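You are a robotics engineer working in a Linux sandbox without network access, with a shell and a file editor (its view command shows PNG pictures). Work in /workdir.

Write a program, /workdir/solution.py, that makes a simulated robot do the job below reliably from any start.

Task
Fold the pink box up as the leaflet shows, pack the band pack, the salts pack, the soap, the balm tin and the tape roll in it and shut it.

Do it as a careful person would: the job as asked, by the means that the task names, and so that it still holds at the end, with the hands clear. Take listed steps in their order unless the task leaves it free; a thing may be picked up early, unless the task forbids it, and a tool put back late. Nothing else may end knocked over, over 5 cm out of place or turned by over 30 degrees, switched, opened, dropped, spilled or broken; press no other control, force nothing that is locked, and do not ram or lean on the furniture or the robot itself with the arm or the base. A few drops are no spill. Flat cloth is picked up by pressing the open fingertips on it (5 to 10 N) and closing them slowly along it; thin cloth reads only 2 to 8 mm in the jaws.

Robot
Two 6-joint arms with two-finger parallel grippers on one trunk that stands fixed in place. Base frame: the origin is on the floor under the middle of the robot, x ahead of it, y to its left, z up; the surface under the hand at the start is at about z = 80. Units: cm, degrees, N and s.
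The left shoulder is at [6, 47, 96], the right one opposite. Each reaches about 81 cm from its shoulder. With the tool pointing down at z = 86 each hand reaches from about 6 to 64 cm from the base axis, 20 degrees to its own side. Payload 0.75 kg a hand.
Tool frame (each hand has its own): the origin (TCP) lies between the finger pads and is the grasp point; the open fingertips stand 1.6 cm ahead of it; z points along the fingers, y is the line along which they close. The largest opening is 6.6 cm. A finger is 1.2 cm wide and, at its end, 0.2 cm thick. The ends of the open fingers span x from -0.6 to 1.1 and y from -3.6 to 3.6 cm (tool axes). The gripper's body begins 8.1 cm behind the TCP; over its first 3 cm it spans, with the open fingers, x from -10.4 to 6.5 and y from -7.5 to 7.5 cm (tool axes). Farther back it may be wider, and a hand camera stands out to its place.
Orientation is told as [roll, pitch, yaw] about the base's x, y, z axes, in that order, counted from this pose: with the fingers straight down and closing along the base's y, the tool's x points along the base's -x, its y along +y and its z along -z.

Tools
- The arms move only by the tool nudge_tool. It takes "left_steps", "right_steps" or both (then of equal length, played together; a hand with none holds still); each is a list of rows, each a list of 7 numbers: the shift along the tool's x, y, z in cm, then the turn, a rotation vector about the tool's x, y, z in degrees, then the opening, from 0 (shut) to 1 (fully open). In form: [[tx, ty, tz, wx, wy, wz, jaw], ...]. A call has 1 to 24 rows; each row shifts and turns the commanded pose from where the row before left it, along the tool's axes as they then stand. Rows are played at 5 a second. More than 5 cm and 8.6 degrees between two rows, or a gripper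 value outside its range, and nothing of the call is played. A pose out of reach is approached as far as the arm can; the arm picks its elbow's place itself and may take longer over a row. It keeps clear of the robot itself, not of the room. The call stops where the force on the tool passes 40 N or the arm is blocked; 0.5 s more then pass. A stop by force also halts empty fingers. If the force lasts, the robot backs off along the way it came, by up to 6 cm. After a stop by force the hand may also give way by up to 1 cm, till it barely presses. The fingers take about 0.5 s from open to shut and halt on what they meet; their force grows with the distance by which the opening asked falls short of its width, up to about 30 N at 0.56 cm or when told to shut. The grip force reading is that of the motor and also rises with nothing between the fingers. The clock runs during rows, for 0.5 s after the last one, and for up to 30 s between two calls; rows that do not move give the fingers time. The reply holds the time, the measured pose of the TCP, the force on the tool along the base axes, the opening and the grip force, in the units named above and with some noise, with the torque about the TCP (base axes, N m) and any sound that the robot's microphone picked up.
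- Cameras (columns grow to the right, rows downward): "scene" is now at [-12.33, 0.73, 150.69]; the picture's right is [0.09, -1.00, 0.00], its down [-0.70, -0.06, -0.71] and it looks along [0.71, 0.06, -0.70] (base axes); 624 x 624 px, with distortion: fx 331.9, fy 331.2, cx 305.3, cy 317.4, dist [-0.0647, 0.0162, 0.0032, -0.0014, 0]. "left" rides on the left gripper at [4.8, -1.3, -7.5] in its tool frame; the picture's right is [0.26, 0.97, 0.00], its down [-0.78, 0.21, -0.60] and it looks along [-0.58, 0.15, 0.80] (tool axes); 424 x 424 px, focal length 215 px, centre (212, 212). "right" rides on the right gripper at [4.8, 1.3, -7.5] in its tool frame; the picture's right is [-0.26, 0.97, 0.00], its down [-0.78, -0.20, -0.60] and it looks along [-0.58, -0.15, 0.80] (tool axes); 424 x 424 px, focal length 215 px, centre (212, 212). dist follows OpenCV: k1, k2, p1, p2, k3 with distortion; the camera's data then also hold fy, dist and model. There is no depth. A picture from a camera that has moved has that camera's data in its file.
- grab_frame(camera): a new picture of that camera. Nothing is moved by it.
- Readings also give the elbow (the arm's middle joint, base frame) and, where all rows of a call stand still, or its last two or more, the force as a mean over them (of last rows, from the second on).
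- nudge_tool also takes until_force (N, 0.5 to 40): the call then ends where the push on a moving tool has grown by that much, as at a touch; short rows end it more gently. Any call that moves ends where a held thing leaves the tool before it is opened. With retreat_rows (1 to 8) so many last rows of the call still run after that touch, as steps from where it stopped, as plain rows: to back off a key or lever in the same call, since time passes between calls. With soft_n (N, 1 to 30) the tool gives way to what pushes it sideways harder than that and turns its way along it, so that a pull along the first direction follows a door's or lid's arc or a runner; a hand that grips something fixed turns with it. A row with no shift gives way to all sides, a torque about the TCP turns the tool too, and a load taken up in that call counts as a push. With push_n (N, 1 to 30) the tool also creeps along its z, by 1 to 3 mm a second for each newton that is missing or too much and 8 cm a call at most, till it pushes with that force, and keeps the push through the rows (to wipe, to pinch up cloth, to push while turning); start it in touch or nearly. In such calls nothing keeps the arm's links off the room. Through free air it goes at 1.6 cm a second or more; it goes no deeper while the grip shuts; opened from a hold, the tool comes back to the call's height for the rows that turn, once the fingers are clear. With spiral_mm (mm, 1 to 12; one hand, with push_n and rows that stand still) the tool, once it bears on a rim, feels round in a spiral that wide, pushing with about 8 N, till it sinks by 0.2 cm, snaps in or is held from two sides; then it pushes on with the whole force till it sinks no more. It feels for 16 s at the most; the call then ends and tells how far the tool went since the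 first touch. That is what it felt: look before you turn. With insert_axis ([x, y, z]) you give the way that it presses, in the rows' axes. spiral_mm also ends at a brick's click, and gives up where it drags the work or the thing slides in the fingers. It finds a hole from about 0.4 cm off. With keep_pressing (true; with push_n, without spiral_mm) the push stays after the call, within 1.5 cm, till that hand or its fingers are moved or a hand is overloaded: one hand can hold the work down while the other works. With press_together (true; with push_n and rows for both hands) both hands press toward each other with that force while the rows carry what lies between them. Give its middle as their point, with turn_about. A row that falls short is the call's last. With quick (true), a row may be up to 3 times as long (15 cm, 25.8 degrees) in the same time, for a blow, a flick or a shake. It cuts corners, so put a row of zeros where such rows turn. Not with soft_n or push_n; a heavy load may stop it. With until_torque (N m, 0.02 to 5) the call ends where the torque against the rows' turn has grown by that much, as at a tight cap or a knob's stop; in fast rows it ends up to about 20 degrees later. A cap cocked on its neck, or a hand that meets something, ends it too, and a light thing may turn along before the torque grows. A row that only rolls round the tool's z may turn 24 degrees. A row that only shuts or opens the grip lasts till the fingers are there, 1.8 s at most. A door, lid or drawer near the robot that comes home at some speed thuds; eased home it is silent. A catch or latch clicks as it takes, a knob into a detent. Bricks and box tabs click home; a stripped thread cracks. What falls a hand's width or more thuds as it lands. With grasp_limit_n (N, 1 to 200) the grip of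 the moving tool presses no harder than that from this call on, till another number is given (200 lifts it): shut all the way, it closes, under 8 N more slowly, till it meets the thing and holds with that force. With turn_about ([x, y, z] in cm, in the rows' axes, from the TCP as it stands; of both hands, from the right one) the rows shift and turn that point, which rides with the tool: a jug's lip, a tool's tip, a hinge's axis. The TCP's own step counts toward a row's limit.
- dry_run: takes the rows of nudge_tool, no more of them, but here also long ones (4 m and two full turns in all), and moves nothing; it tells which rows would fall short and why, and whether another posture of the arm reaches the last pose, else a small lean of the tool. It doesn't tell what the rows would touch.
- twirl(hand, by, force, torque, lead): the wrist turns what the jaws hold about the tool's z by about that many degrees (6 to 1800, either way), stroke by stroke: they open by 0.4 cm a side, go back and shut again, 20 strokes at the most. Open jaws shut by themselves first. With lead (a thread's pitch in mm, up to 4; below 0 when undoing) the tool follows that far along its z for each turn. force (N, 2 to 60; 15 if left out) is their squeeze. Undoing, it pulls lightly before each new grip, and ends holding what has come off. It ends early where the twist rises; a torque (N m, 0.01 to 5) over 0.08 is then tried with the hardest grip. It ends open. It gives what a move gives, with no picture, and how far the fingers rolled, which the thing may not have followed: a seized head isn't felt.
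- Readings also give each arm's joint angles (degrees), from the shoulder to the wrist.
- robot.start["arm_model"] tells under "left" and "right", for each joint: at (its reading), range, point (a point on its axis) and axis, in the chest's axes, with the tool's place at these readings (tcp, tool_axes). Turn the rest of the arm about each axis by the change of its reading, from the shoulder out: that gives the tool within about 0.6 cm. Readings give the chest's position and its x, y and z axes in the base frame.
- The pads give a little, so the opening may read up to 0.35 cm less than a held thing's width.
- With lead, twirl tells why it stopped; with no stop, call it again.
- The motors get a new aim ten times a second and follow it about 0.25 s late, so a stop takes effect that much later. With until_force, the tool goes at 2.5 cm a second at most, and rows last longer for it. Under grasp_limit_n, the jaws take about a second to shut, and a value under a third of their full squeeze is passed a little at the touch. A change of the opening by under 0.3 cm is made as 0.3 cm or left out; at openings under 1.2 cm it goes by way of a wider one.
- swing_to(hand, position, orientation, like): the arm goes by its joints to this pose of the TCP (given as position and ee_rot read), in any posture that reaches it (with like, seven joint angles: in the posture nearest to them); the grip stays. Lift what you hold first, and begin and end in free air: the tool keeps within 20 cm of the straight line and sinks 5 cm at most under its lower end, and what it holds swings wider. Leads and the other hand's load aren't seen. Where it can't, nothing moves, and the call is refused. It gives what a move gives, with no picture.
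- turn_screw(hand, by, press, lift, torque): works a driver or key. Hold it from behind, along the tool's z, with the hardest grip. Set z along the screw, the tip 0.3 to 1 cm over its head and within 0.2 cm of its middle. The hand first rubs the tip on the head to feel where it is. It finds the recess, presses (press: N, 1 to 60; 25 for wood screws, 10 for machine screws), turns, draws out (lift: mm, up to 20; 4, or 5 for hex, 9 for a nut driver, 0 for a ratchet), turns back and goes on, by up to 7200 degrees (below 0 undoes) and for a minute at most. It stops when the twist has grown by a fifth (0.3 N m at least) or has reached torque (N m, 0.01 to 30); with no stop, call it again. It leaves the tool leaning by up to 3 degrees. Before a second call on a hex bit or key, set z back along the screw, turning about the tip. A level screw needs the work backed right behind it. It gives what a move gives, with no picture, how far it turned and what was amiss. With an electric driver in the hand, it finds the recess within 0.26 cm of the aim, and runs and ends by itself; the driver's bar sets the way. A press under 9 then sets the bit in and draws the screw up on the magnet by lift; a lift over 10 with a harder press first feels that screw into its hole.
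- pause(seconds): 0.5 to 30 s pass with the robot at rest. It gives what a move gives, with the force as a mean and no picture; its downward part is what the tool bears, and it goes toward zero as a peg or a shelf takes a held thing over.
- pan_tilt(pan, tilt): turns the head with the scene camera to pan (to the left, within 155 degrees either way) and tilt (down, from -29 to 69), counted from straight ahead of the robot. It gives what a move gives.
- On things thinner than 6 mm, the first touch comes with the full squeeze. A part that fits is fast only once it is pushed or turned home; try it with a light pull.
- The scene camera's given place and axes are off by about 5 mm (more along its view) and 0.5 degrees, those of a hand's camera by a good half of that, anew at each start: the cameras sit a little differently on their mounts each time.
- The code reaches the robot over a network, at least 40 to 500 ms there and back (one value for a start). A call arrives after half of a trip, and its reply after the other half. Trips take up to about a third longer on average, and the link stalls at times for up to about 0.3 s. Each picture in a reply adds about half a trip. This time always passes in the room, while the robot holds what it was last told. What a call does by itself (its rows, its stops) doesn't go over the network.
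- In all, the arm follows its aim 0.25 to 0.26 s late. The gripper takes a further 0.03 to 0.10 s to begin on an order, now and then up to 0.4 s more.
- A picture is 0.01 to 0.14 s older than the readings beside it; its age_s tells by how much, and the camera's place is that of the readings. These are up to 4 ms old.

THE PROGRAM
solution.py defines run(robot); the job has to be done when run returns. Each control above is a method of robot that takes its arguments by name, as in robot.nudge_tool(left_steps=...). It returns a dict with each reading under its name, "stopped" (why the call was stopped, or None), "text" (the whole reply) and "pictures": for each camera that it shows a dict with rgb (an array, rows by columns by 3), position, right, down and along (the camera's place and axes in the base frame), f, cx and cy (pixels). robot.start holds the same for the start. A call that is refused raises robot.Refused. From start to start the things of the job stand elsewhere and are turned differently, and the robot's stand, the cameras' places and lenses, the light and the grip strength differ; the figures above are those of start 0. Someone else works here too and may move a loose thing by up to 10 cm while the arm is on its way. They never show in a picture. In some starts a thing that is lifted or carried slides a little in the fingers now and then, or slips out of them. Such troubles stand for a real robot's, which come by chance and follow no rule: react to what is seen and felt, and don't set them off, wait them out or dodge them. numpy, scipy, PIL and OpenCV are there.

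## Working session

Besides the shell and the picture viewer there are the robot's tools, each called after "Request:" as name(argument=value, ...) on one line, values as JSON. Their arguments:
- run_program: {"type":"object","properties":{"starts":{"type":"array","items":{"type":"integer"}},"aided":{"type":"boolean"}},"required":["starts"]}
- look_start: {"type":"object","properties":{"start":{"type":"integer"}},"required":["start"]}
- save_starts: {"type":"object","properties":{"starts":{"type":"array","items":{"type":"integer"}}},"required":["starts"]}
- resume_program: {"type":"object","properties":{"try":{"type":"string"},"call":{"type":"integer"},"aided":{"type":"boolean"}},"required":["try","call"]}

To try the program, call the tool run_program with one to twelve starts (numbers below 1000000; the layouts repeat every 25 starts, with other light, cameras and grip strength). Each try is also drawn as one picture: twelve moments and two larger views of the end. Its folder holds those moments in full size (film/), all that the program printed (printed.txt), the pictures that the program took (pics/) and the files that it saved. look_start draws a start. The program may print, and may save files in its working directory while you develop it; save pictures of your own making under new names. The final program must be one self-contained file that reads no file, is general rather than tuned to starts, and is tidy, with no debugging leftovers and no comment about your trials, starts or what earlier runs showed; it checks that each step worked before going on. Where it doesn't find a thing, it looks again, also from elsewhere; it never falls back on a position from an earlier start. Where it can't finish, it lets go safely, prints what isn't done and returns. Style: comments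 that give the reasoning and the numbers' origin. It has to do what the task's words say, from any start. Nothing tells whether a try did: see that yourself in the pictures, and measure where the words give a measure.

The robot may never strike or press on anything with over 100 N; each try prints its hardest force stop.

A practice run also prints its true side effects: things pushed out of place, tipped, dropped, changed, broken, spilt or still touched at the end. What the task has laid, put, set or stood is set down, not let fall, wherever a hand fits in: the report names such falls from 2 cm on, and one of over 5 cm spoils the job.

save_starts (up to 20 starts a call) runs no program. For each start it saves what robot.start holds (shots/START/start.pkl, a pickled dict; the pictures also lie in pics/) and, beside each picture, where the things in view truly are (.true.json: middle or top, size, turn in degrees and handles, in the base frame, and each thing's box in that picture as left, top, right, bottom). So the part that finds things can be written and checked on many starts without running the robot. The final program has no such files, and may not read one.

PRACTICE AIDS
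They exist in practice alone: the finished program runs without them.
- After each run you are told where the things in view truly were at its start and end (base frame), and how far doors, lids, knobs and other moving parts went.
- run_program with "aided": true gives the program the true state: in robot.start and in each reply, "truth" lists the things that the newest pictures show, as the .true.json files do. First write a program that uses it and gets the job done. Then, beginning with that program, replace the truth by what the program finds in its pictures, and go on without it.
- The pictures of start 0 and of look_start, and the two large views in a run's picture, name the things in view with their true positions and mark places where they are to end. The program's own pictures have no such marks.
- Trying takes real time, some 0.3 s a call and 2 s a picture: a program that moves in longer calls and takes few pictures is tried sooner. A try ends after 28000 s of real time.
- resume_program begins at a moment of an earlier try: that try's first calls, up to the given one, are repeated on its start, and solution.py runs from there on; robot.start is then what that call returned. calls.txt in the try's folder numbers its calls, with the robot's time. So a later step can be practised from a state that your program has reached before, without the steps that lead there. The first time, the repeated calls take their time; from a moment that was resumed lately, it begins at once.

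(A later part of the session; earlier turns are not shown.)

Request:
run_program(starts=[207,208,200,201,211,217,219,223,224,302,310,315], aided=true)

```text
start 207: the program ran to its end; ended at 1733 s after 900 calls; force stops 2, the hardest at 50 N; side effects: none; picture: runs/093_start207/film.png
truly, at the start (base frame, cm): pink box middle [56.6, 33.2, 80.1], turned 8.0 degrees; band pack middle [53.5, 5.6, 81.5], turned -87.0 degrees; pink box inside top [56.5, 33.3, 80.3], turned 8.0 degrees; salts pack middle [46.1, 5.8, 81.6], turned -94.0 degrees; soap middle [38.8, 5.7, 81.3], turned -88.0 degrees; balm tin middle [50.0, -4.2, 81.3], turned -90.0 degrees; tape roll middle [41.5, -4.2, 81.6], turned -90.0 degrees; dark goods tray middle [46.0, 1.0, 80.5], turned -90.0 degrees; pink box left front ear middle [44.7, 20.5, 80.1], turned to -0.0 degrees (shut 90.0, open 0.0); pink box left side middle [43.1, 31.2, 80.1], turned to 0.0 degrees (shut 90.0, open 0.0); start key middle [63.1, -4.5, 85.9], slid to -0.0 (shut 0.0, open 0.2); clear key middle [63.1, -8.5, 85.9], slid to -0.0 (shut 0.0, open 0.2); add key middle [63.1, -0.5, 85.9], slid to -0.0 (shut 0.0, open 0.2); hold timer middle [62.5, -4.5, 82.9], turned -90.0 degrees; strap ring middle [59.7, -14.5, 80.2], turned 0.0 degrees; pink box left back ear middle [41.6, 41.6, 80.1], turned to 0.0 degrees (shut 90.0, open 0.0)
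truly, at the end (base frame, cm): pink box inside top [40.2, 24.5, 80.3], turned 0.0 degrees; pink box back wall middle [40.2, 32.6, 82.6], turned to 87.7 degrees (shut 90.0, open 0.0); pink box lid middle [40.2, 25.0, 84.8], turned to 94.3 degrees (shut 90.0, open 0.0); pink box left side middle [29.1, 24.3, 82.6], turned to 91.5 degrees (shut 90.0, open 0.0); pink box wall top middle [40.2, 16.5, 85.0], turned to 92.8 degrees (shut 90.0, open 0.0); pink box right side middle [51.4, 24.3, 82.6], turned to 89.6 degrees (shut 90.0, open 0.0); pink box lid flap middle [40.2, 17.3, 82.5], turned to 85.4 degrees (shut 90.0, open 0.0); pink box inner wall middle [40.2, 16.8, 82.6], turned to 86.4 degrees (shut 90.0, open 0.0); pink box front wall middle [40.2, 16.1, 82.6], turned to 89.4 degrees (shut 90.0, open 0.0); middle bench drawer middle [55.0, 35.0, 66.8], slid to 0.0 (shut 0.0, open 36.0); dark goods tray middle [46.0, 1.1, 80.5], turned -90.0 degrees; strap ring middle [59.7, -14.5, 80.2], turned 0.0 degrees
truly, parts that move: pink box left front ear turns from 90 (shut) to 0 (open) degrees: -0 at the start, -44.8 to 150.5 on the way, 89.6 at the end; pink box left side turns from 90 (shut) to 0 (open) degrees: 0 at the start, 0 to 150.7 on the way, 91.5 at the end; start key slides from 0 (shut) to 2 (open) mm: -0 at the start, -0 to -0 on the way, -0 at the end; clear key slides from 0 (shut) to 2 (open) mm: -0 at the start, -0 to -0 on the way, -0 at the end; add key slides from 0 (shut) to 2 (open) mm: -0 at the start, -0 to -0 on the way, -0 at the end; pink box left back ear turns from 90 (shut) to 0 (open) degrees: 0 at the start, -44.7 to 166.4 on the way, 91.5 at the end; pink box front wall turns from 90 (shut) to 0 (open) degrees: -0 at the start,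 -0.2 to 90.6 on the way, 89.4 at the end; pink box wall top turns from 90 (shut) to 0 (open) degrees: -0 at the start, -0.1 to 147.7 on the way, 92.8 at the end

start 208: the program ran to its end; ended at 1755 s after 1142 calls; force stops 8, the hardest at 46 N; side effects: none; picture: runs/093_start208/film.png
truly, at the start (base frame, cm): pink box middle [45.3, 22.3, 80.1], turned 6.0 degrees; band pack middle [39.4, -18.9, 81.5], turned 179.0 degrees; pink box inside top [45.2, 22.4, 80.3], turned 6.0 degrees; salts pack middle [40.0, -11.5, 81.6], turned 172.0 degrees; soap middle [40.4, -4.2, 81.3], turned 178.0 degrees; balm tin middle [29.8, -14.8, 81.3], turned 176.0 degrees; tape roll middle [30.4, -6.3, 81.6], turned 176.0 degrees; dark goods tray middle [35.3, -11.1, 80.5], turned 176.0 degrees; pink box left side middle [31.7, 20.9, 80.1], turned to 0.0 degrees (shut 90.0, open 0.0); pink box left front ear middle [32.8, 10.2, 80.1], turned to -0.0 degrees (shut 90.0, open 0.0); start key middle [53.1, -14.5, 85.9], slid to -0.0 (shut 0.0, open 0.2); clear key middle [53.1, -18.5, 85.9], slid to -0.0 (shut 0.0, open 0.2); pink box front wall middle [46.4, 11.7, 80.1], turned to -0.0 degrees (shut 90.0, open 0.0); add key middle [53.1, -10.5, 85.9], slid to -0.0 (shut 0.0, open 0.2); pink box left back ear middle [30.7, 31.4, 80.1], turned to 0.0 degrees (shut 90.0, open 0.0); pink box wall top middle [46.6, 8.9, 80.1], turned to -0.0 degrees (shut 90.0, open 0.0)
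truly, at the end (base frame, cm): pink box middle [47.6, 15.3, 80.1], turned 10.0 degrees; band pack middle [41.2, 16.9, 81.4], turned 7.0 degrees; pink box inside top [47.6, 15.5, 80.3], turned 10.0 degrees; salts pack middle [39.8, 12.5, 81.5], turned 10.0 degrees; soap middle [51.5, 19.5, 81.2], turned -171.0 degrees; balm tin middle [48.6, 13.4, 81.2], turned -110.0 degrees; tape roll middle [54.0, 14.4, 81.5], turned -109.0 degrees; pink box left back ear middle [38.0, 21.4, 82.6], turned to 93.6 degrees (shut 90.0, open 0.0); pink box left side middle [36.6, 13.4, 82.6], turned to 89.7 degrees (shut 90.0, open 0.0); pink box wall top middle [48.9, 7.5, 85.0], turned to 93.1 degrees (shut 90.0, open 0.0); pink box inner wall middle [48.8, 7.9, 82.6], turned to 86.1 degrees (shut 90.0, open 0.0); pink box front wall middle [49.0, 7.2, 82.6], turned to 89.4 degrees (shut 90.0, open 0.0); pink box back wall middle [45.8, 25.8, 80.2], turned to 0.0 degrees (shut 90.0, open 0.0); pink box right back ear middle [54.6, 24.2, 82.6], turned to 95.3 degrees (shut 90.0, open 0.0); pink box right side middle [58.6, 17.2, 82.6], turned to 89.6 degrees (shut 90.0, open 0.0); pink box left lid wing middle [33.8, 34.3, 82.0], turned to 97.6 degrees (shut 90.0, open 0.0)
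truly, parts that move: pink box left side turns from 90 (shut) to 0 (open) degrees: 0 at the start, 0 to 149.6 on the way, 89.7 at the end; pink box left front ear turns from 90 (shut) to 0 (open) degrees: -0 at the start, -40.8 to 146.8 on the way, 89.6 at the end; start key slides from 0 (shut) to 2 (open) mm: -0 at the start, -0 to -0 on the way, -0 at the end; clear key slides from 0 (shut) to 2 (open) mm: -0 at the start, -0 to -0 on the way, -0 at the end; pink box front wall turns from 90 (shut) to 0 (open) degrees: -0 at the start, -0.2 to 91.9 on the way, 89.4 at the end; add key slides from 0 (shut) to 2 (open) mm: -0 at the start, -0 to -0 on the way, -0 at the end; pink box left back ear turns from 90 (shut) to 0 (open) degrees: 0 at the start, -40.8 to 165 on the way, 93.6 at the end; pink box wall top turns from 90 (shut) to 0 (open) degrees: -0 at the start, -0 to 149.6 on the way, 93.1 at the end

start 200: the program ran to its end; ended at 1609 s after 886 calls; force stops 1, the hardest at 54 N; side effects: none; picture: runs/093_start200/film.png
truly, at the start (base frame, cm): pink box middle [44.4, 25.4, 80.1], turned -34.0 degrees; band pack middle [42.6, -4.0, 81.5], turned -84.0 degrees; pink box inside top [44.5, 25.6, 80.3], turned -34.0 degrees; salts pack middle [35.2, -4.2, 81.6], turned -91.0 degrees; soap middle [27.9, -4.6, 81.3], turned -85.0 degrees; balm tin middle [39.6, -13.9, 81.3], turned -87.0 degrees; tape roll middle [31.1, -14.4, 81.6], turned -87.0 degrees; dark goods tray middle [35.4, -9.0, 80.5], turned -87.0 degrees; add key middle [53.1, -10.5, 85.9], slid to -0.0 (shut 0.0, open 0.2); start key middle [53.1, -14.5, 85.9], slid to -0.0 (shut 0.0, open 0.2); clear key middle [53.1, -18.5, 85.9], slid to -0.0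 (shut 0.0, open 0.2); hold timer middle [52.5, -14.5, 82.9], turned -90.0 degrees; pink box wall top middle [37.0, 14.3, 80.1], turned to -0.0 degrees (shut 90.0, open 0.0); pink box inner wall middle [35.4, 12.0, 80.1], turned to -0.0 degrees (shut 90.0, open 0.0); pink box front wall middle [38.5, 16.6, 80.1], turned to -0.0 degrees (shut 90.0, open 0.0); pink box left front ear middle [27.1, 24.0, 80.1], turned to -0.0 degrees (shut 90.0, open 0.0)
truly, at the end (base frame, cm): pink box inside top [39.7, 21.8, 80.3], turned -2.0 degrees; pink box back wall middle [40.0, 29.9, 82.6], turned to 87.6 degrees (shut 90.0, open 0.0); pink box lid middle [39.7, 22.3, 84.7], turned to 94.8 degrees (shut 90.0, open 0.0); pink box left side middle [28.6, 22.0, 82.6], turned to 90.6 degrees (shut 90.0, open 0.0); pink box wall top middle [39.5, 13.8, 85.0], turned to 94.9 degrees (shut 90.0, open 0.0); pink box right side middle [50.9, 21.2, 82.6], turned to 89.8 degrees (shut 90.0, open 0.0); pink box lid flap middle [39.5, 14.6, 82.4], turned to 84.8 degrees (shut 90.0, open 0.0); pink box inner wall middle [39.5, 14.1, 82.6], turned to 84.2 degrees (shut 90.0, open 0.0); pink box front wall middle [39.5, 13.4, 82.6], turned to 89.5 degrees (shut 90.0, open 0.0); middle bench drawer middle [45.0, 25.0, 66.8], slid to 0.0 (shut 0.0, open 36.0); strap ring middle [49.7, -24.5, 80.2], turned 0.0 degrees; clear key middle [53.1, -18.5, 85.9], slid to -0.0 (shut 0.0, open 0.2); start key middle [53.1, -14.5, 85.9], slid to -0.0 (shut 0.0, open 0.2); dark goods tray middle [35.4, -9.0, 80.5], turned -87.0 degrees; hold timer middle [52.5, -14.5, 82.9], turned -90.0 degrees; add key middle [53.1, -10.5, 85.9], slid to -0.0 (shut 0.0, open 0.2)
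truly, parts that move: add key slides from 0 (shut) to 2 (open) mm: -0 at the start, -0 to -0 on the way, -0 at the end; start key slides from 0 (shut) to 2 (open) mm: -0 at the start, -0 to -0 on the way, -0 at the end; clear key slides from 0 (shut) to 2 (open) mm: -0 at the start, -0 to -0 on the way, -0 at the end; pink box wall top turns from 90 (shut) to 0 (open) degrees: -0 at the start, -0 to 145.5 on the way, 94.9 at the end; pink box inner wall turns from 90 (shut) to 0 (open) degrees: -0 at the start, -1.3 to 104.8 on the way, 84.2 at the end; pink box front wall turns from 90 (shut) to 0 (open) degrees: -0 at the start, -0.7 to 90.6 on the way, 89.5 at the end; pink box left front ear turns from 90 (shut) to 0 (open) degrees: -0 at the start, -39.1 to 147.8 on the way, 89.6 at the end; pink box left side turns from 90 (shut) to 0 (open) degrees: 0 at the start, 0 to 149.3 on the way, 90.6 at the end

start 201: the program ran to its end; ended at 1847 s after 1063 calls; force stops 3, the hardest at 48 N; side effects: none; picture: runs/093_start201/film.png
truly, at the start (base frame, cm): pink box middle [46.9, 27.0, 80.1], turned 32.0 degrees; band pack middle [43.5, 0.6, 81.5], turned -87.0 degrees; pink box inside top [46.8, 27.2, 80.3], turned 32.0 degrees; salts pack middle [36.1, 0.8, 81.6], turned -94.0 degrees; soap middle [28.8, 0.7, 81.3], turned -88.0 degrees; balm tin middle [40.0, -9.2, 81.3], turned -90.0 degrees; tape roll middle [31.5, -9.2, 81.6], turned -90.0 degrees; dark goods tray middle [36.0, -4.0, 80.5], turned -90.0 degrees; pink box back wall middle [41.3, 36.1, 80.1], turned to -0.0 degrees (shut 90.0, open 0.0); pink box left back ear middle [29.8, 28.9, 80.1], turned to 0.0 degrees (shut 90.0, open 0.0); add key middle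 [53.1, -5.5, 85.9], slid to -0.0 (shut 0.0, open 0.2); start key middle [53.1, -9.5, 85.9], slid to -0.0 (shut 0.0, open 0.2); pink box left side middle [35.4, 19.9, 80.1], turned to 0.0 degrees (shut 90.0, open 0.0); clear key middle [53.1, -13.5, 85.9], slid to -0.0 (shut 0.0, open 0.2); hold timer middle [52.5, -9.5, 82.9], turned -90.0 degrees; pink box left front ear middle [41.0, 10.7, 80.1], turned to -0.0 degrees (shut 90.0, open 0.0)
truly, at the end (base frame, cm): pink box middle [48.2, 13.5, 80.1], turned 7.0 degrees; band pack middle [42.8, 14.8, 81.4], turned -6.0 degrees; pink box inside top [48.2, 13.7, 80.3], turned 7.0 degrees; salts pack middle [40.5, 10.6, 81.5], turned 3.0 degrees; soap middle [53.7, 10.8, 81.2], turned -42.0 degrees; balm tin middle [49.3, 9.0, 81.2], turned -24.0 degrees; tape roll middle [54.2, 12.2, 83.4], turned -28.0 degrees; pink box left side middle [37.2, 12.1, 82.6], turned to 90.5 degrees (shut 90.0, open 0.0); pink box left back ear middle [39.0, 20.1, 82.6], turned to 93.3 degrees (shut 90.0, open 0.0); pink box wall top middle [49.2, 5.7, 85.0], turned to 92.9 degrees (shut 90.0, open 0.0); pink box left front ear middle [41.1, 4.7, 82.6], turned to 89.6 degrees (shut 90.0, open 0.0); pink box inner wall middle [49.2, 6.1, 82.6], turned to 86.3 degrees (shut 90.0, open 0.0); pink box front wall middle [49.2, 5.4, 82.6], turned to 89.4 degrees (shut 90.0, open 0.0); pink box back wall middle [46.9, 24.1, 80.2], turned to 0.0 degrees (shut 90.0, open 0.0); pink box right back ear middle [55.7, 22.0, 82.6], turned to 96.3 degrees (shut 90.0, open 0.0); pink box right side middle [59.3, 14.9, 82.6], turned to 89.5 degrees (shut 90.0, open 0.0)
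truly, parts that move: pink box back wall turns from 90 (shut) to 0 (open) degrees: -0 at the start, -1.1 to 3.8 on the way, 0 at the end; pink box left back ear turns from 90 (shut) to 0 (open) degrees: 0 at the start, -36.2 to 164.3 on the way, 93.3 at the end; add key slides from 0 (shut) to 2 (open) mm: -0 at the start, -0 to -0 on the way, -0 at the end; start key slides from 0 (shut) to 2 (open) mm: -0 at the start, -0 to -0 on the way, -0 at the end; pink box left side turns from 90 (shut) to 0 (open) degrees: 0 at the start, 0 to 148.6 on the way, 90.5 at the end; clear key slides from 0 (shut) to 2 (open) mm: -0 at the start, -0 to -0 on the way, -0 at the end; pink box left front ear turns from 90 (shut) to 0 (open) degrees: -0 at the start, -36.3 to 144.8 on the way, 89.6 at the end; pink box lid turns from 90 (shut) to 0 (open) degrees: 0 at the start, -0.3 to 0.1 on the way, -0 at the end

start 211: the program ran to its end; ended at 1771 s after 819 calls; force stops 0; side effects: kit balm was dropped, not set down; balm tin was let fall 7 cm into its place; picture: runs/093_start211/film.png
truly, at the start (base frame, cm): pink box middle [42.4, 19.7, 80.1], turned 20.0 degrees; band pack middle [43.5, -9.4, 81.5], turned -87.0 degrees; pink box inside top [42.3, 19.8, 80.3], turned 20.0 degrees; salts pack middle [36.1, -9.2, 81.6], turned -94.0 degrees; soap middle [28.8, -9.3, 81.3], turned -88.0 degrees; balm tin middle [40.0, -19.2, 81.3], turned -90.0 degrees; tape roll middle [31.5, -19.2, 81.6], turned -90.0 degrees; dark goods tray middle [36.0, -14.0, 80.5], turned -90.0 degrees; start key middle [53.1, -19.5, 85.9], slid to -0.0 (shut 0.0, open 0.2); add key middle [53.1, -15.5, 85.9], slid to -0.0 (shut 0.0, open 0.2); clear key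 middle [53.1, -23.5, 85.9], slid to -0.0 (shut 0.0, open 0.2); hold timer middle [52.5, -19.5, 82.9], turned -90.0 degrees; strap ring middle [49.7, -29.5, 80.2], turned 0.0 degrees; pink box left side middle [29.5, 15.1, 80.1], turned to 0.0 degrees (shut 90.0, open 0.0); pink box left front ear middle [33.2, 5.0, 80.1], turned to -0.0 degrees (shut 90.0, open 0.0); sponge middle [62.5, -17.5, 81.6]
truly, at the end (base frame, cm): pink box middle [40.9, 22.8, 80.1], turned 1.0 degrees; band pack middle [36.9, 25.8, 81.4], turned 1.0 degrees; pink box inside top [40.9, 23.0, 80.3], turned 1.0 degrees; salts pack middle [35.2, 20.6, 81.5], turned 1.0 degrees; soap middle [45.5, 26.0, 81.2], turned 1.0 degrees; balm tin middle [40.0, 7.4, 80.9], turned 21.0 degrees; tape roll middle [31.5, -19.6, 81.6], turned -90.0 degrees; pink box left back ear middle [32.4, 30.6, 82.6], turned to 86.4 degrees (shut 90.0, open 0.0); pink box right back ear middle [49.2, 30.5, 82.6], turned to 95.9 degrees (shut 90.0, open 0.0); pink box back wall middle [40.7, 33.4, 80.2], turned to 0.0 degrees (shut 90.0, open 0.0); pink box left side middle [29.8, 22.6, 82.6], turned to 90.8 degrees (shut 90.0, open 0.0); pink box wall top middle [41.1, 15.0, 85.0], turned to 93.8 degrees (shut 90.0, open 0.0); pink box left lid wing middle [29.9, 43.6, 82.0], turned to 93.7 degrees (shut 90.0, open 0.0); pink box lid middle [40.5, 43.5, 80.2], turned to -0.0 degrees (shut 90.0, open 0.0); pink box right side middle [52.1, 23.0, 82.6], turned to 89.7 degrees (shut 90.0, open 0.0); pink box right lid wing middle [50.8, 44.0, 82.0], turned to 101.5 degrees (shut 90.0, open 0.0)
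truly, parts that move: start key slides from 0 (shut) to 2 (open) mm: -0 at the start, -0 to -0 on the way, -0 at the end; add key slides from 0 (shut) to 2 (open) mm: -0 at the start, -0 to -0 on the way, -0 at the end; clear key slides from 0 (shut) to 2 (open) mm: -0 at the start, -0 to -0 on the way, -0 at the end; pink box left side turns from 90 (shut) to 0 (open) degrees: 0 at the start, 0 to 149 on the way, 90.8 at the end; pink box left front ear turns from 90 (shut) to 0 (open) degrees: -0 at the start, -38 to 148 on the way, 89.6 at the end; pink box left back ear turns from 90 (shut) to 0 (open) degrees: 0 at the start, -37.9 to 168.9 on the way, 86.4 at the end; pink box front wall turns from 90 (shut) to 0 (open) degrees: -0 at the start, -0.2 to 91.5 on the way, 89.4 at the end; pink box wall top turns from 90 (shut) to 0 (open) degrees: -0 at the start, -0.1 to 157.3 on the way, 93.8 at the end

start 217: the program ran to its end; ended at 1455 s after 839 calls; force stops 1, the hardest at 44 N; side effects: none; picture: runs/093_start217/film.png
truly, at the start (base frame, cm): pink box middle [43.5, 21.1, 80.1], turned 21.0 degrees; band pack middle [48.0, -9.2, 81.5], turned -89.0 degrees; pink box inside top [43.4, 21.3, 80.3], turned 21.0 degrees; salts pack middle [40.6, -8.7, 81.6], turned -96.0 degrees; soap middle [33.3, -8.5, 81.3], turned -90.0 degrees; balm tin middle [44.1, -18.8, 81.3], turned -92.0 degrees; tape roll middle [35.6, -18.5, 81.6], turned -92.0 degrees; pink box left side middle [30.8, 16.2, 80.1], turned to 0.0 degrees (shut 90.0, open 0.0); pink box left front ear middle [34.6, 6.2, 80.1], turned to -0.0 degrees (shut 90.0, open 0.0); pink box left back ear middle [27.0, 26.1, 80.1], turned to 0.0 degrees (shut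 90.0, open 0.0); pink box front wall middle [47.3, 11.2, 80.1], turned to -0.0 degrees (shut 90.0, open 0.0); pink box wall top middle [48.3, 8.6, 80.1], turned to -0.0 degrees (shut 90.0, open 0.0); pink box inner wall middle [49.3, 6.0, 80.1], turned to -0.0 degrees (shut 90.0, open 0.0); pink box back wall middle [39.7, 31.0, 80.1], turned to -0.0 degrees (shut 90.0, open 0.0); dark goods tray middle [40.3, -13.5, 80.5], turned -92.0 degrees; pink box left lid wing middle [24.2, 36.2, 80.1], turned to 0.0 degrees (shut 90.0, open 0.0)
truly, at the end (base frame, cm): pink box inside top [40.9, 20.6, 80.3], turned 1.0 degrees; pink box back wall middle [40.7, 28.7, 82.6], turned to 87.7 degrees (shut 90.0, open 0.0); pink box lid middle [40.9, 21.1, 84.7], turned to 94.8 degrees (shut 90.0, open 0.0); pink box left side middle [29.8, 20.1, 82.6], turned to 91.2 degrees (shut 90.0, open 0.0); pink box wall top middle [41.1, 12.6, 85.0], turned to 91.7 degrees (shut 90.0, open 0.0); pink box right side middle [52.1, 20.7, 82.6], turned to 89.7 degrees (shut 90.0, open 0.0); pink box lid flap middle [41.1, 13.4, 82.4], turned to 84.9 degrees (shut 90.0, open 0.0); pink box inner wall middle [41.1, 13.0, 82.6], turned to 87.4 degrees (shut 90.0, open 0.0); pink box front wall middle [41.1, 12.2, 82.6], turned to 89.4 degrees (shut 90.0, open 0.0); dark goods tray middle [40.4, -13.5, 80.5], turned -92.0 degrees; middle bench drawer middle [50.0, 20.0, 66.8], slid to 0.0 (shut 0.0, open 36.0); strap ring middle [54.7, -29.5, 80.2], turned 0.0 degrees; clear key middle [58.1, -23.5, 85.9], slid to -0.0 (shut 0.0, open 0.2); start key middle [58.1, -19.5, 85.9], slid to -0.0 (shut 0.0, open 0.2); hold timer middle [57.5, -19.5, 82.9], turned -90.0 degrees; add key middle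 [58.1, -15.5, 85.9], slid to -0.0 (shut 0.0, open 0.2)
truly, parts that move: pink box left side turns from 90 (shut) to 0 (open) degrees: 0 at the start, 0 to 152.2 on the way, 91.2 at the end; pink box left front ear turns from 90 (shut) to 0 (open) degrees: -0 at the start, -50.4 to 149.5 on the way, 90.3 at the end; pink box left back ear turns from 90 (shut) to 0 (open) degrees: 0 at the start, -50.3 to 170.9 on the way, 90.2 at the end; pink box front wall turns from 90 (shut) to 0 (open) degrees: -0 at the start, -0.1 to 90.7 on the way, 89.4 at the end; pink box wall top turns from 90 (shut) to 0 (open) degrees: -0 at the start, -0.1 to 147.2 on the way, 91.7 at the end; pink box inner wall turns from 90 (shut) to 0 (open) degrees: -0 at the start, -1.2 to 104.2 on the way, 87.4 at the end; pink box back wall turns from 90 (shut) to 0 (open) degrees: -0 at the start, -2 to 90.7 on the way, 87.7 at the end; pink box left lid wing turns from 90 (shut) to 0 (open) degrees: 0 at the start, 0 to 166.3 on the way, 99.1 at the end

start 219: the program ran to its end; ended at 2035 s after 1030 calls; force stops 4, the hardest at 51 N; side effects: none; picture: runs/093_start219/film.png
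truly, at the start (base frame, cm): pink box middle [45.1, 25.2, 80.1], turned 14.0 degrees; band pack middle [43.5, -4.4, 81.5], turned -87.0 degrees; pink box inside top [45.0, 25.4, 80.3], turned 14.0 degrees; salts pack middle [36.1, -4.2, 81.6], turned -94.0 degrees; soap middle [28.8, -4.3, 81.3], turned -88.0 degrees; balm tin middle [40.0, -14.2, 81.3], turned -90.0 degrees; tape roll middle [31.5, -14.2, 81.6], turned -90.0 degrees; dark goods tray middle [36.0, -9.0, 80.5], turned -90.0 degrees; pink box left side middle [31.8, 22.0, 80.1], turned to 0.0 degrees (shut 90.0, open 0.0); add key middle [53.1, -10.5, 85.9], slid to -0.0 (shut 0.0, open 0.2); start key middle [53.1, -14.5, 85.9], slid to -0.0 (shut 0.0, open 0.2); pink box left front ear middle [34.4, 11.6, 80.1], turned to -0.0 degrees (shut 90.0, open 0.0); hold timer middle [52.5, -14.5, 82.9], turned -90.0 degrees; pink box left back ear middle [29.3, 32.3, 80.1], turned to 0.0 degrees (shut 90.0, open 0.0); clear key middle [53.1, -18.5, 85.9], slid to -0.0 (shut 0.0, open 0.2); pink box front wall middle [47.6, 14.9, 80.1], turned to -0.0 degrees (shut 90.0, open 0.0)
truly, at the end (base frame, cm): pink box middle [36.1, 44.6, 80.2], turned 17.0 degrees; band pack middle [32.3, 42.1, 81.4], turned 17.0 degrees; pink box inside top [36.1, 44.8, 80.3], turned 17.0 degrees; salts pack middle [32.5, 38.0, 81.5], turned 17.0 degrees; soap middle [38.5, 39.5, 81.3], turned 17.0 degrees; balm tin middle [40.2, -14.4, 81.3], turned -90.0 degrees; tape roll middle [31.7, -14.4, 81.6], turned -90.0 degrees; pink box wall top middle [38.4, 37.1, 85.0], turned to 95.0 degrees (shut 90.0, open 0.0); pink box inner wall middle [38.3, 37.4, 82.6], turned to 85.5 degrees (shut 90.0, open 0.0); pink box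 front wall middle [38.5, 36.8, 82.6], turned to 89.5 degrees (shut 90.0, open 0.0); pink box right side middle [46.8, 47.9, 82.6], turned to 89.8 degrees (shut 90.0, open 0.0); pink box left side middle [25.5, 41.4, 82.6], turned to 90.8 degrees (shut 90.0, open 0.0); pink box right back ear middle [42.0, 54.3, 82.6], turned to 96.1 degrees (shut 90.0, open 0.0); pink box left back ear middle [25.9, 49.4, 82.6], turned to 95.8 degrees (shut 90.0, open 0.0); pink box back wall middle [33.1, 54.8, 80.1], turned to 0.0 degrees (shut 90.0, open 0.0); pink box lid middle [30.1, 64.5, 80.1], turned to -0.0 degrees (shut 90.0, open 0.0)
truly, parts that move: pink box left side turns from 90 (shut) to 0 (open) degrees: 0 at the start, 0 to 150.5 on the way, 90.8 at the end; add key slides from 0 (shut) to 2 (open) mm: -0 at the start, -0 to -0 on the way, -0 at the end; start key slides from 0 (shut) to 2 (open) mm: -0 at the start, -0 to -0 on the way, -0 at the end; pink box left front ear turns from 90 (shut) to 0 (open) degrees: -0 at the start, -44.2 to 148.7 on the way, 89.6 at the end; pink box left back ear turns from 90 (shut) to 0 (open) degrees: 0 at the start, -44.1 to 166.5 on the way, 95.8 at the end; clear key slides from 0 (shut) to 2 (open) mm: -0 at the start, -0 to -0 on the way, -0 at the end; pink box front wall turns from 90 (shut) to 0 (open) degrees: -0 at the start, -0.1 to 92.1 on the way, 89.5 at the end; pink box wall top turns from 90 (shut) to 0 (open) degrees: -0 at the start, -0.2 to 147.2 on the way, 95 at the end

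start 223: the program ran to its end; ended at 1546 s after 872 calls; force stops 0; side effects: none; picture: runs/093_start223/film.png
truly, at the start (base frame, cm): pink box middle [41.4, 20.3, 80.1], turned -2.0 degrees; band pack middle [38.8, -27.5, 81.5], turned -176.0 degrees; pink box inside top [41.4, 20.5, 80.3], turned -2.0 degrees; salts pack middle [38.9, -20.1, 81.6], turned 177.0 degrees; soap middle [38.6, -12.8, 81.3], turned -177.0 degrees; balm tin middle [28.9, -24.3, 81.3], turned -179.0 degrees; tape roll middle [28.7, -15.8, 81.6], turned -179.0 degrees; pink box wall top middle [40.9, 6.9, 80.1], turned to -0.0 degrees (shut 90.0, open 0.0); pink box inner wall middle [40.9, 4.2, 80.1], turned to -0.0 degrees (shut 90.0, open 0.0); pink box front wall middle [41.0, 9.7, 80.1], turned to -0.0 degrees (shut 90.0, open 0.0); pink box left front ear middle [27.4, 10.0, 80.1], turned to -0.0 degrees (shut 90.0, open 0.0); pink box left side middle [27.8, 20.7, 80.1], turned to 0.0 degrees (shut 90.0, open 0.0); pink box right front ear middle [54.6, 9.1, 80.1], turned to -0.0 degrees (shut 90.0, open 0.0); add key middle [53.1, -10.5, 85.9], slid to -0.0 (shut 0.0, open 0.2); pink box right side middle [55.0, 19.9, 80.1], turned to 0.0 degrees (shut 90.0, open 0.0); start key middle [53.1, -14.5, 85.9], slid to -0.0 (shut 0.0, open 0.2)
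truly, at the end (base frame, cm): pink box inside top [40.8, 23.1, 80.3], turned 0.0 degrees; pink box back wall middle [40.7, 31.2, 82.6], turned to 87.6 degrees (shut 90.0, open 0.0); pink box lid middle [40.8, 23.7, 84.8], turned to 93.9 degrees (shut 90.0, open 0.0); pink box left side middle [29.7, 22.9, 82.6], turned to 91.4 degrees (shut 90.0, open 0.0); pink box wall top middle [40.8, 15.1, 85.0], turned to 94.5 degrees (shut 90.0, open 0.0); pink box right side middle [51.9, 23.0, 82.6], turned to 89.7 degrees (shut 90.0, open 0.0); pink box lid flap middle [40.8, 15.9, 82.6], turned to 85.8 degrees (shut 90.0, open 0.0); pink box inner wall middle [40.8, 15.5, 82.6], turned to 84.6 degrees (shut 90.0, open 0.0); pink box front wall middle [40.8, 14.8, 82.6], turned to 89.5 degrees (shut 90.0, open 0.0); dark goods tray middle [34.1, -20.1, 80.5], turned -179.0 degrees; middle bench drawer middle [45.0, 25.0, 66.8], slid to 0.0 (shut 0.0, open 36.0); strap ring middle [49.7, -24.5, 80.2], turned 0.0 degrees; clear key middle [53.1, -18.5, 85.9], slid to -0.0 (shut 0.0, open 0.2); start key middle [53.1, -14.5, 85.9], slid to -0.0 (shut 0.0, open 0.2); hold timer middle [52.5, -14.5, 82.9], turned -90.0 degrees; add key middle [53.1, -10.5, 85.9], slid to -0.0 (shut 0.0, open 0.2)
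truly, parts that move: pink box wall top turns from 90 (shut) to 0 (open) degrees: -0 at the start, -0 to 149.2 on the way, 94.5 at the end; pink box inner wall turns from 90 (shut) to 0 (open) degrees: -0 at the start, -1.3 to 98.7 on the way, 84.6 at the end; pink box front wall turns from 90 (shut) to 0 (open) degrees: -0 at the start, -0.1 to 94.1 on the way, 89.5 at the end; pink box left front ear turns from 90 (shut) to 0 (open) degrees: -0 at the start, -32.7 to 147.9 on the way, 89.6 at the end; pink box left side turns from 90 (shut) to 0 (open) degrees: 0 at the start, 0 to 147.8 on the way, 91.4 at the end; pink box right front ear turns from 90 (shut) to 0 (open) degrees: -0 at the start, -52 to 145.4 on the way, 89.6 at the end; add key slides from 0 (shut) to 2 (open) mm: -0 at the start, -0 to -0 on the way, -0 at the end; pink box right side turns from 90 (shut) to 0 (open) degrees: 0 at the start, 0 to 152.7 on the way, 89.7 at the end

start 224: the program ran to its end; ended at 2063 s after 990 calls; force stops 26, the hardest at 59 N; side effects: kit band was dropped, not set down; band pack was let fall 5 cm into its place; picture: runs/093_start224/film.png
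truly, at the start (base frame, cm): pink box middle [51.8, 17.2, 80.1], turned 21.0 degrees; band pack middle [48.5, -9.4, 81.5], turned -87.0 degrees; pink box inside top [51.7, 17.4, 80.3], turned 21.0 degrees; salts pack middle [41.1, -9.2, 81.6], turned -94.0 degrees; soap middle [33.8, -9.3, 81.3], turned -88.0 degrees; balm tin middle [45.0, -19.2, 81.3], turned -90.0 degrees; tape roll middle [36.5, -19.2, 81.6], turned -90.0 degrees; dark goods tray middle [41.0, -14.0, 80.5], turned -90.0 degrees; pink box left side middle [39.1, 12.4, 80.1], turned to 0.0 degrees (shut 90.0, open 0.0); pink box left back ear middle [35.3, 22.3, 80.1], turned to 0.0 degrees (shut 90.0, open 0.0); pink box left front ear middle [42.9, 2.3, 80.1], turned to -0.0 degrees (shut 90.0, open 0.0); add key middle [58.1, -15.5, 85.9], slid to -0.0 (shut 0.0, open 0.2); start key middle [58.1, -19.5, 85.9], slid to -0.0 (shut 0.0, open 0.2); clear key middle [58.1, -23.5, 85.9], slid to -0.0 (shut 0.0, open 0.2); hold timer middle [57.5, -19.5, 82.9], turned -90.0 degrees; pink box left lid wing middle [32.6, 32.4, 80.1], turned to 0.0 degrees (shut 90.0, open 0.0)
truly, at the end (base frame, cm): pink box middle [45.2, 17.2, 80.2], turned 1.0 degrees; band pack middle [40.6, 20.8, 81.4], turned 1.0 degrees; pink box inside top [45.2, 17.3, 80.3], turned 1.0 degrees; salts pack middle [39.4, 15.2, 81.5], turned 2.0 degrees; soap middle [48.3, 20.7, 81.3], turned 0.0 degrees; balm tin middle [46.4, 14.8, 81.3], turned 79.0 degrees; tape roll middle [51.4, 14.9, 81.6], turned -2.0 degrees; pink box lid flap middle [45.0, 30.8, 99.3], turned to 69.3 degrees (shut 90.0, open 0.0); pink box lid middle [45.0, 30.8, 90.8], turned to 37.2 degrees (shut 90.0, open 0.0); pink box left lid wing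 middle [34.6, 28.9, 91.5], turned to 97.9 degrees (shut 90.0, open 0.0); pink box right lid wing middle [55.4, 29.2, 91.5], turned to 100.1 degrees (shut 90.0, open 0.0); pink box left back ear middle [36.7, 24.9, 82.6], turned to 89.7 degrees (shut 90.0, open 0.0); pink box back wall middle [45.1, 27.2, 81.7], turned to 39.9 degrees (shut 90.0, open 0.0); pink box right back ear middle [53.5, 25.1, 82.6], turned to 89.6 degrees (shut 90.0, open 0.0); pink box left side middle [34.1, 17.0, 82.6], turned to 89.9 degrees (shut 90.0, open 0.0); pink box wall top middle [45.4, 9.3, 85.0], turned to 95.2 degrees (shut 90.0, open 0.0)
truly, parts that move: pink box left side turns from 90 (shut) to 0 (open) degrees: 0 at the start, 0 to 149.6 on the way, 89.9 at the end; pink box left back ear turns from 90 (shut) to 0 (open) degrees: 0 at the start, -40.4 to 166.5 on the way, 89.7 at the end; pink box left front ear turns from 90 (shut) to 0 (open) degrees: -0 at the start, -40.5 to 151.1 on the way, 88 at the end; add key slides from 0 (shut) to 2 (open) mm: -0 at the start, -0 to -0 on the way, -0 at the end; start key slides from 0 (shut) to 2 (open) mm: -0 at the start, -0 to -0 on the way, -0 at the end; clear key slides from 0 (shut) to 2 (open) mm: -0 at the start, -0 to -0 on the way, -0 at the end; pink box left lid wing turns from 90 (shut) to 0 (open) degrees: 0 at the start, 0 to 165.1 on the way, 97.9 at the end; pink box back wall turns from 90 (shut) to 0 (open) degrees: -0 at the start, -1.1 to 90.7 on the way, 39.9 at the end

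start 302: the program ran to its end; ended at 1403 s after 767 calls; force stops 1, the hardest at 40 N; side effects: band pack was let fall 4 cm into its place; picture: runs/093_start302/film.png
truly, at the start (base frame, cm): pink box middle [44.6, 24.4, 80.1], turned 1.0 degrees; band pack middle [53.5, -4.4, 81.5], turned -87.0 degrees; pink box inside top [44.6, 24.6, 80.3], turned 1.0 degrees; salts pack middle [46.1, -4.2, 81.6], turned -94.0 degrees; soap middle [38.8, -4.3, 81.3], turned -88.0 degrees; balm tin middle [50.0, -14.2, 81.3], turned -90.0 degrees; tape roll middle [41.5, -14.2, 81.6], turned -90.0 degrees; dark goods tray middle [46.0, -9.0, 80.5], turned -90.0 degrees; pink box inner wall middle [44.9, 8.2, 80.1], turned to -0.0 degrees (shut 90.0, open 0.0); pink box left front ear middle [31.2, 13.4, 80.1], turned to -0.0 degrees (shut 90.0, open 0.0); pink box wall top middle [44.9, 11.0, 80.1], turned to -0.0 degrees (shut 90.0, open 0.0); pink box left side middle [31.0, 24.1, 80.1], turned to -0.0 degrees (shut 90.0, open 0.0); add key middle [63.1, -10.5, 85.9], slid to -0.0 (shut 0.0, open 0.2); pink box front wall middle [44.8, 13.8, 80.1], turned to -0.0 degrees (shut 90.0, open 0.0); start key middle [63.1, -14.5, 85.9], slid to -0.0 (shut 0.0, open 0.2); clear key middle [63.1, -18.5, 85.9], slid to -0.0 (shut 0.0, open 0.2)
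truly, at the end (base frame, cm): pink box middle [40.8, 22.4, 80.2], turned 1.0 degrees; band pack middle [40.4, 10.3, 83.3], turned -70.0 degrees; pink box inside top [40.8, 22.5, 80.3], turned 1.0 degrees; salts pack middle [46.1, -4.2, 81.6], turned -94.0 degrees; soap middle [38.8, -4.3, 81.3], turned -88.0 degrees; balm tin middle [50.0, -14.2, 81.3], turned -90.0 degrees; tape roll middle [41.5, -14.2, 81.6], turned -90.0 degrees; pink box wall top middle [40.9, 14.5, 85.0], turned to 91.8 degrees (shut 90.0, open 0.0); pink box front wall middle [40.9, 14.2, 82.6], turned to 89.4 degrees (shut 90.0, open 0.0); pink box inner wall middle [40.9, 14.9, 82.6], turned to 87.4 degrees (shut 90.0, open 0.0); pink box left side middle [29.7, 22.2, 82.6], turned to 91.6 degrees (shut 90.0, open 0.0); pink box right side middle [52.0, 22.5, 82.6], turned to 89.4 degrees (shut 90.0, open 0.0); pink box right back ear middle [49.1, 30.0, 82.6], turned to 96.8 degrees (shut 90.0, open 0.0); pink box left back ear middle [32.4, 30.0, 82.5], turned to 91.8 degrees (shut 90.0, open 0.0); dark goods tray middle [46.0, -9.0, 80.5], turned -90.0 degrees; pink box back wall middle [40.7, 33.0, 80.2], turned to -0.0 degrees (shut 90.0, open 0.0)
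truly, parts that move: pink box inner wall turns from 90 (shut) to 0 (open) degrees: -0 at the start, -1.4 to 102.1 on the way, 87.4 at the end; pink box left front ear turns from 90 (shut) to 0 (open) degrees: -0 at the start, -37 to 149.6 on the way, 89.6 at the end; pink box wall top turns from 90 (shut) to 0 (open) degrees: -0 at the start, -0.1 to 148.6 on the way, 91.8 at the end; pink box left side turns from 90 (shut) to 0 (open) degrees: -0 at the start, -0 to 148.8 on the way, 91.6 at the end; add key slides from 0 (shut) to 2 (open) mm: -0 at the start, -0 to -0 on the way, -0 at the end; pink box front wall turns from 90 (shut) to 0 (open) degrees: -0 at the start, -0.1 to 91.1 on the way, 89.4 at the end; start key slides from 0 (shut) to 2 (open) mm: -0 at the start, -0 to -0 on the way, -0 at the end; clear key slides from 0 (shut) to 2 (open) mm: -0 at the start, -0 to -0 on the way, -0 at the end

start 310: the program ran to its end; ended at 1783 s after 894 calls; force stops 0; side effects: none; picture: runs/093_start310/film.png
truly, at the start (base frame, cm): pink box middle [48.8, 10.9, 80.1], turned -8.0 degrees; band pack middle [47.1, -16.3, 81.5], turned -87.0 degrees; pink box inside top [48.8, 11.0, 80.3], turned -8.0 degrees; salts pack middle [39.7, -16.1, 81.6], turned -94.0 degrees; soap middle [32.4, -16.1, 81.3], turned -88.0 degrees; balm tin middle [43.6, -26.1, 81.3], turned -90.0 degrees; tape roll middle [35.1, -26.1, 81.6], turned -90.0 degrees; pink box left side middle [35.3, 12.9, 80.1], turned to 0.0 degrees (shut 90.0, open 0.0); pink box left front ear middle [33.7, 2.2, 80.1], turned to -0.0 degrees (shut 90.0, open 0.0); pink box left back ear middle [36.9, 23.3, 80.1], turned to 0.0 degrees (shut 90.0, open 0.0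); pink box front wall middle [47.2, 0.3, 80.1], turned to -0.0 degrees (shut 90.0, open 0.0); dark goods tray middle [39.6, -20.9, 80.5], turned -90.0 degrees; pink box wall top middle [46.8, -2.4, 80.1], turned to -0.0 degrees (shut 90.0, open 0.0); pink box inner wall middle [46.4, -5.1, 80.1], turned to -0.0 degrees (shut 90.0, open 0.0); pink box back wall middle [50.3, 21.4, 80.1], turned to -0.0 degrees (shut 90.0, open 0.0); start key middle [58.1, -24.5, 85.9], slid to -0.0 (shut 0.0, open 0.2)
truly, at the end (base frame, cm): pink box inside top [39.6, 21.0, 80.3], turned 1.0 degrees; pink box back wall middle [39.5, 29.1, 82.6], turned to 87.6 degrees (shut 90.0, open 0.0); pink box lid middle [39.6, 21.5, 84.8], turned to 94.3 degrees (shut 90.0, open 0.0); pink box left lid wing middle [29.2, 21.1, 82.9], turned to 98.4 degrees (shut 90.0, open 0.0); pink box left side middle [28.5, 20.6, 82.6], turned to 90.3 degrees (shut 90.0, open 0.0); pink box wall top middle [39.7, 12.9, 85.0], turned to 93.6 degrees (shut 90.0, open 0.0); pink box right side middle [50.8, 21.0, 82.6], turned to 89.6 degrees (shut 90.0, open 0.0); pink box lid flap middle [39.7, 13.8, 82.5], turned to 85.4 degrees (shut 90.0, open 0.0); pink box inner wall middle [39.7, 13.3, 82.6], turned to 85.5 degrees (shut 90.0, open 0.0); pink box front wall middle [39.7, 12.6, 82.6], turned to 89.4 degrees (shut 90.0, open 0.0); dark goods tray middle [39.6, -20.9, 80.5], turned -90.0 degrees; clear key middle [58.1, -28.5, 85.9], slid to -0.0 (shut 0.0, open 0.2); start key middle [58.1, -24.5, 85.9], slid to -0.0 (shut 0.0, open 0.2); strap ring middle [54.7, -34.5, 80.2], turned 0.0 degrees; hold timer middle [57.5, -24.5, 82.9], turned -90.0 degrees; add key middle [58.1, -20.5, 85.9], slid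 to -0.0 (shut 0.0, open 0.2)
truly, parts that move: pink box left side turns from 90 (shut) to 0 (open) degrees: 0 at the start, 0 to 154.3 on the way, 90.3 at the end; pink box left front ear turns from 90 (shut) to 0 (open) degrees: -0 at the start, -58.6 to 149.7 on the way, 89.6 at the end; pink box left back ear turns from 90 (shut) to 0 (open) degrees: 0 at the start, -58.6 to 166.2 on the way, 89.5 at the end; pink box front wall turns from 90 (shut) to 0 (open) degrees: -0 at the start, -0.1 to 90.6 on the way, 89.4 at the end; pink box wall top turns from 90 (shut) to 0 (open) degrees: -0 at the start, -0 to 142.4 on the way, 93.6 at the end; pink box inner wall turns from 90 (shut) to 0 (open) degrees: -0 at the start, -1.3 to 107.2 on the way, 85.5 at the end; pink box back wall turns from 90 (shut) to 0 (open) degrees: -0 at the start, -0.8 to 90.7 on the way, 87.6 at the end; start key slides from 0 (shut) to 2 (open) mm: -0 at the start, -0 to -0 on the way, -0 at the end

start 315: the program ran to its end; ended at 1294 s after 723 calls; force stops 1, the hardest at 40 N; side effects: none; picture: runs/093_start315/film.png
truly, at the start (base frame, cm): pink box middle [45.1, 36.5, 80.1], turned -1.0 degrees; band pack middle [52.2, 6.0, 81.5], turned -85.0 degrees; pink box inside top [45.1, 36.7, 80.3], turned -1.0 degrees; salts pack middle [44.8, 6.0, 81.6], turned -92.0 degrees; soap middle [37.5, 5.7, 81.3], turned -86.0 degrees; balm tin middle [49.0, -3.9, 81.3], turned -88.0 degrees; tape roll middle [40.5, -4.1, 81.6], turned -88.0 degrees; dark goods tray middle [44.8, 1.2, 80.5], turned -88.0 degrees; start key middle [63.1, -4.5, 85.9], slid to -0.0 (shut 0.0, open 0.2); clear key middle [63.1, -8.5, 85.9], slid to -0.0 (shut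 0.0, open 0.2); pink box left front ear middle [31.3, 26.1, 80.1], turned to -0.0 degrees (shut 90.0, open 0.0); add key middle [63.1, -0.5, 85.9], slid to -0.0 (shut 0.0, open 0.2); hold timer middle [62.5, -4.5, 82.9], turned -90.0 degrees; strap ring middle [59.7, -14.5, 80.2], turned 0.0 degrees; pink box left side middle [31.5, 36.8, 80.1], turned to -0.0 degrees (shut 90.0, open 0.0); pink box front wall middle [44.9, 25.9, 80.1], turned to -0.0 degrees (shut 90.0, open 0.0)
truly, at the end (base frame, cm): pink box inside top [39.1, 25.9, 80.3], turned 1.0 degrees; pink box back wall middle [39.0, 34.0, 82.6], turned to 87.6 degrees (shut 90.0, open 0.0); pink box lid middle [39.1, 26.4, 84.9], turned to 93.8 degrees (shut 90.0, open 0.0); pink box left side middle [28.0, 25.6, 82.6], turned to 90.5 degrees (shut 90.0, open 0.0); pink box wall top middle [39.2, 17.8, 85.0], turned to 94.9 degrees (shut 90.0, open 0.0); pink box right side middle [50.3, 25.8, 82.6], turned to 89.8 degrees (shut 90.0, open 0.0); pink box lid flap middle [39.2, 18.7, 82.7], turned to 85.9 degrees (shut 90.0, open 0.0); pink box inner wall middle [39.2, 18.2, 82.6], turned to 84.2 degrees (shut 90.0, open 0.0); pink box front wall middle [39.2, 17.5, 82.6], turned to 89.5 degrees (shut 90.0, open 0.0); middle bench drawer middle [55.0, 35.0, 66.8], slid to 0.0 (shut 0.0, open 36.0); dark goods tray middle [44.9, 1.1, 80.5], turned -88.0 degrees; strap ring middle [59.7, -14.5, 80.2], turned 0.0 degrees
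truly, parts that move: start key slides from 0 (shut) to 2 (open) mm: -0 at the start, -0 to -0 on the way, -0 at the end; clear key slides from 0 (shut) to 2 (open) mm: -0 at the start, -0 to -0 on the way, -0 at the end; pink box left front ear turns from 90 (shut) to 0 (open) degrees: -0 at the start, -27.9 to 145.8 on the way, 89.6 at the end; add key slides from 0 (shut) to 2 (open) mm: -0 at the start, -0 to -0 on the way, -0 at the end; pink box left side turns from 90 (shut) to 0 (open) degrees: -0 at the start, -0 to 146.7 on the way, 90.5 at the end; pink box front wall turns from 90 (shut) to 0 (open) degrees: -0 at the start, -0.5 to 90.6 on the way, 89.5 at the end; pink box wall top turns from 90 (shut) to 0 (open) degrees: -0 at the start, -0 to 148.2 on the way, 94.9 at the end; pink box inner wall turns from 90 (shut) to 0 (open) degrees: -0 at the start, -1.3 to 103 on the way, 84.2 at the end
```

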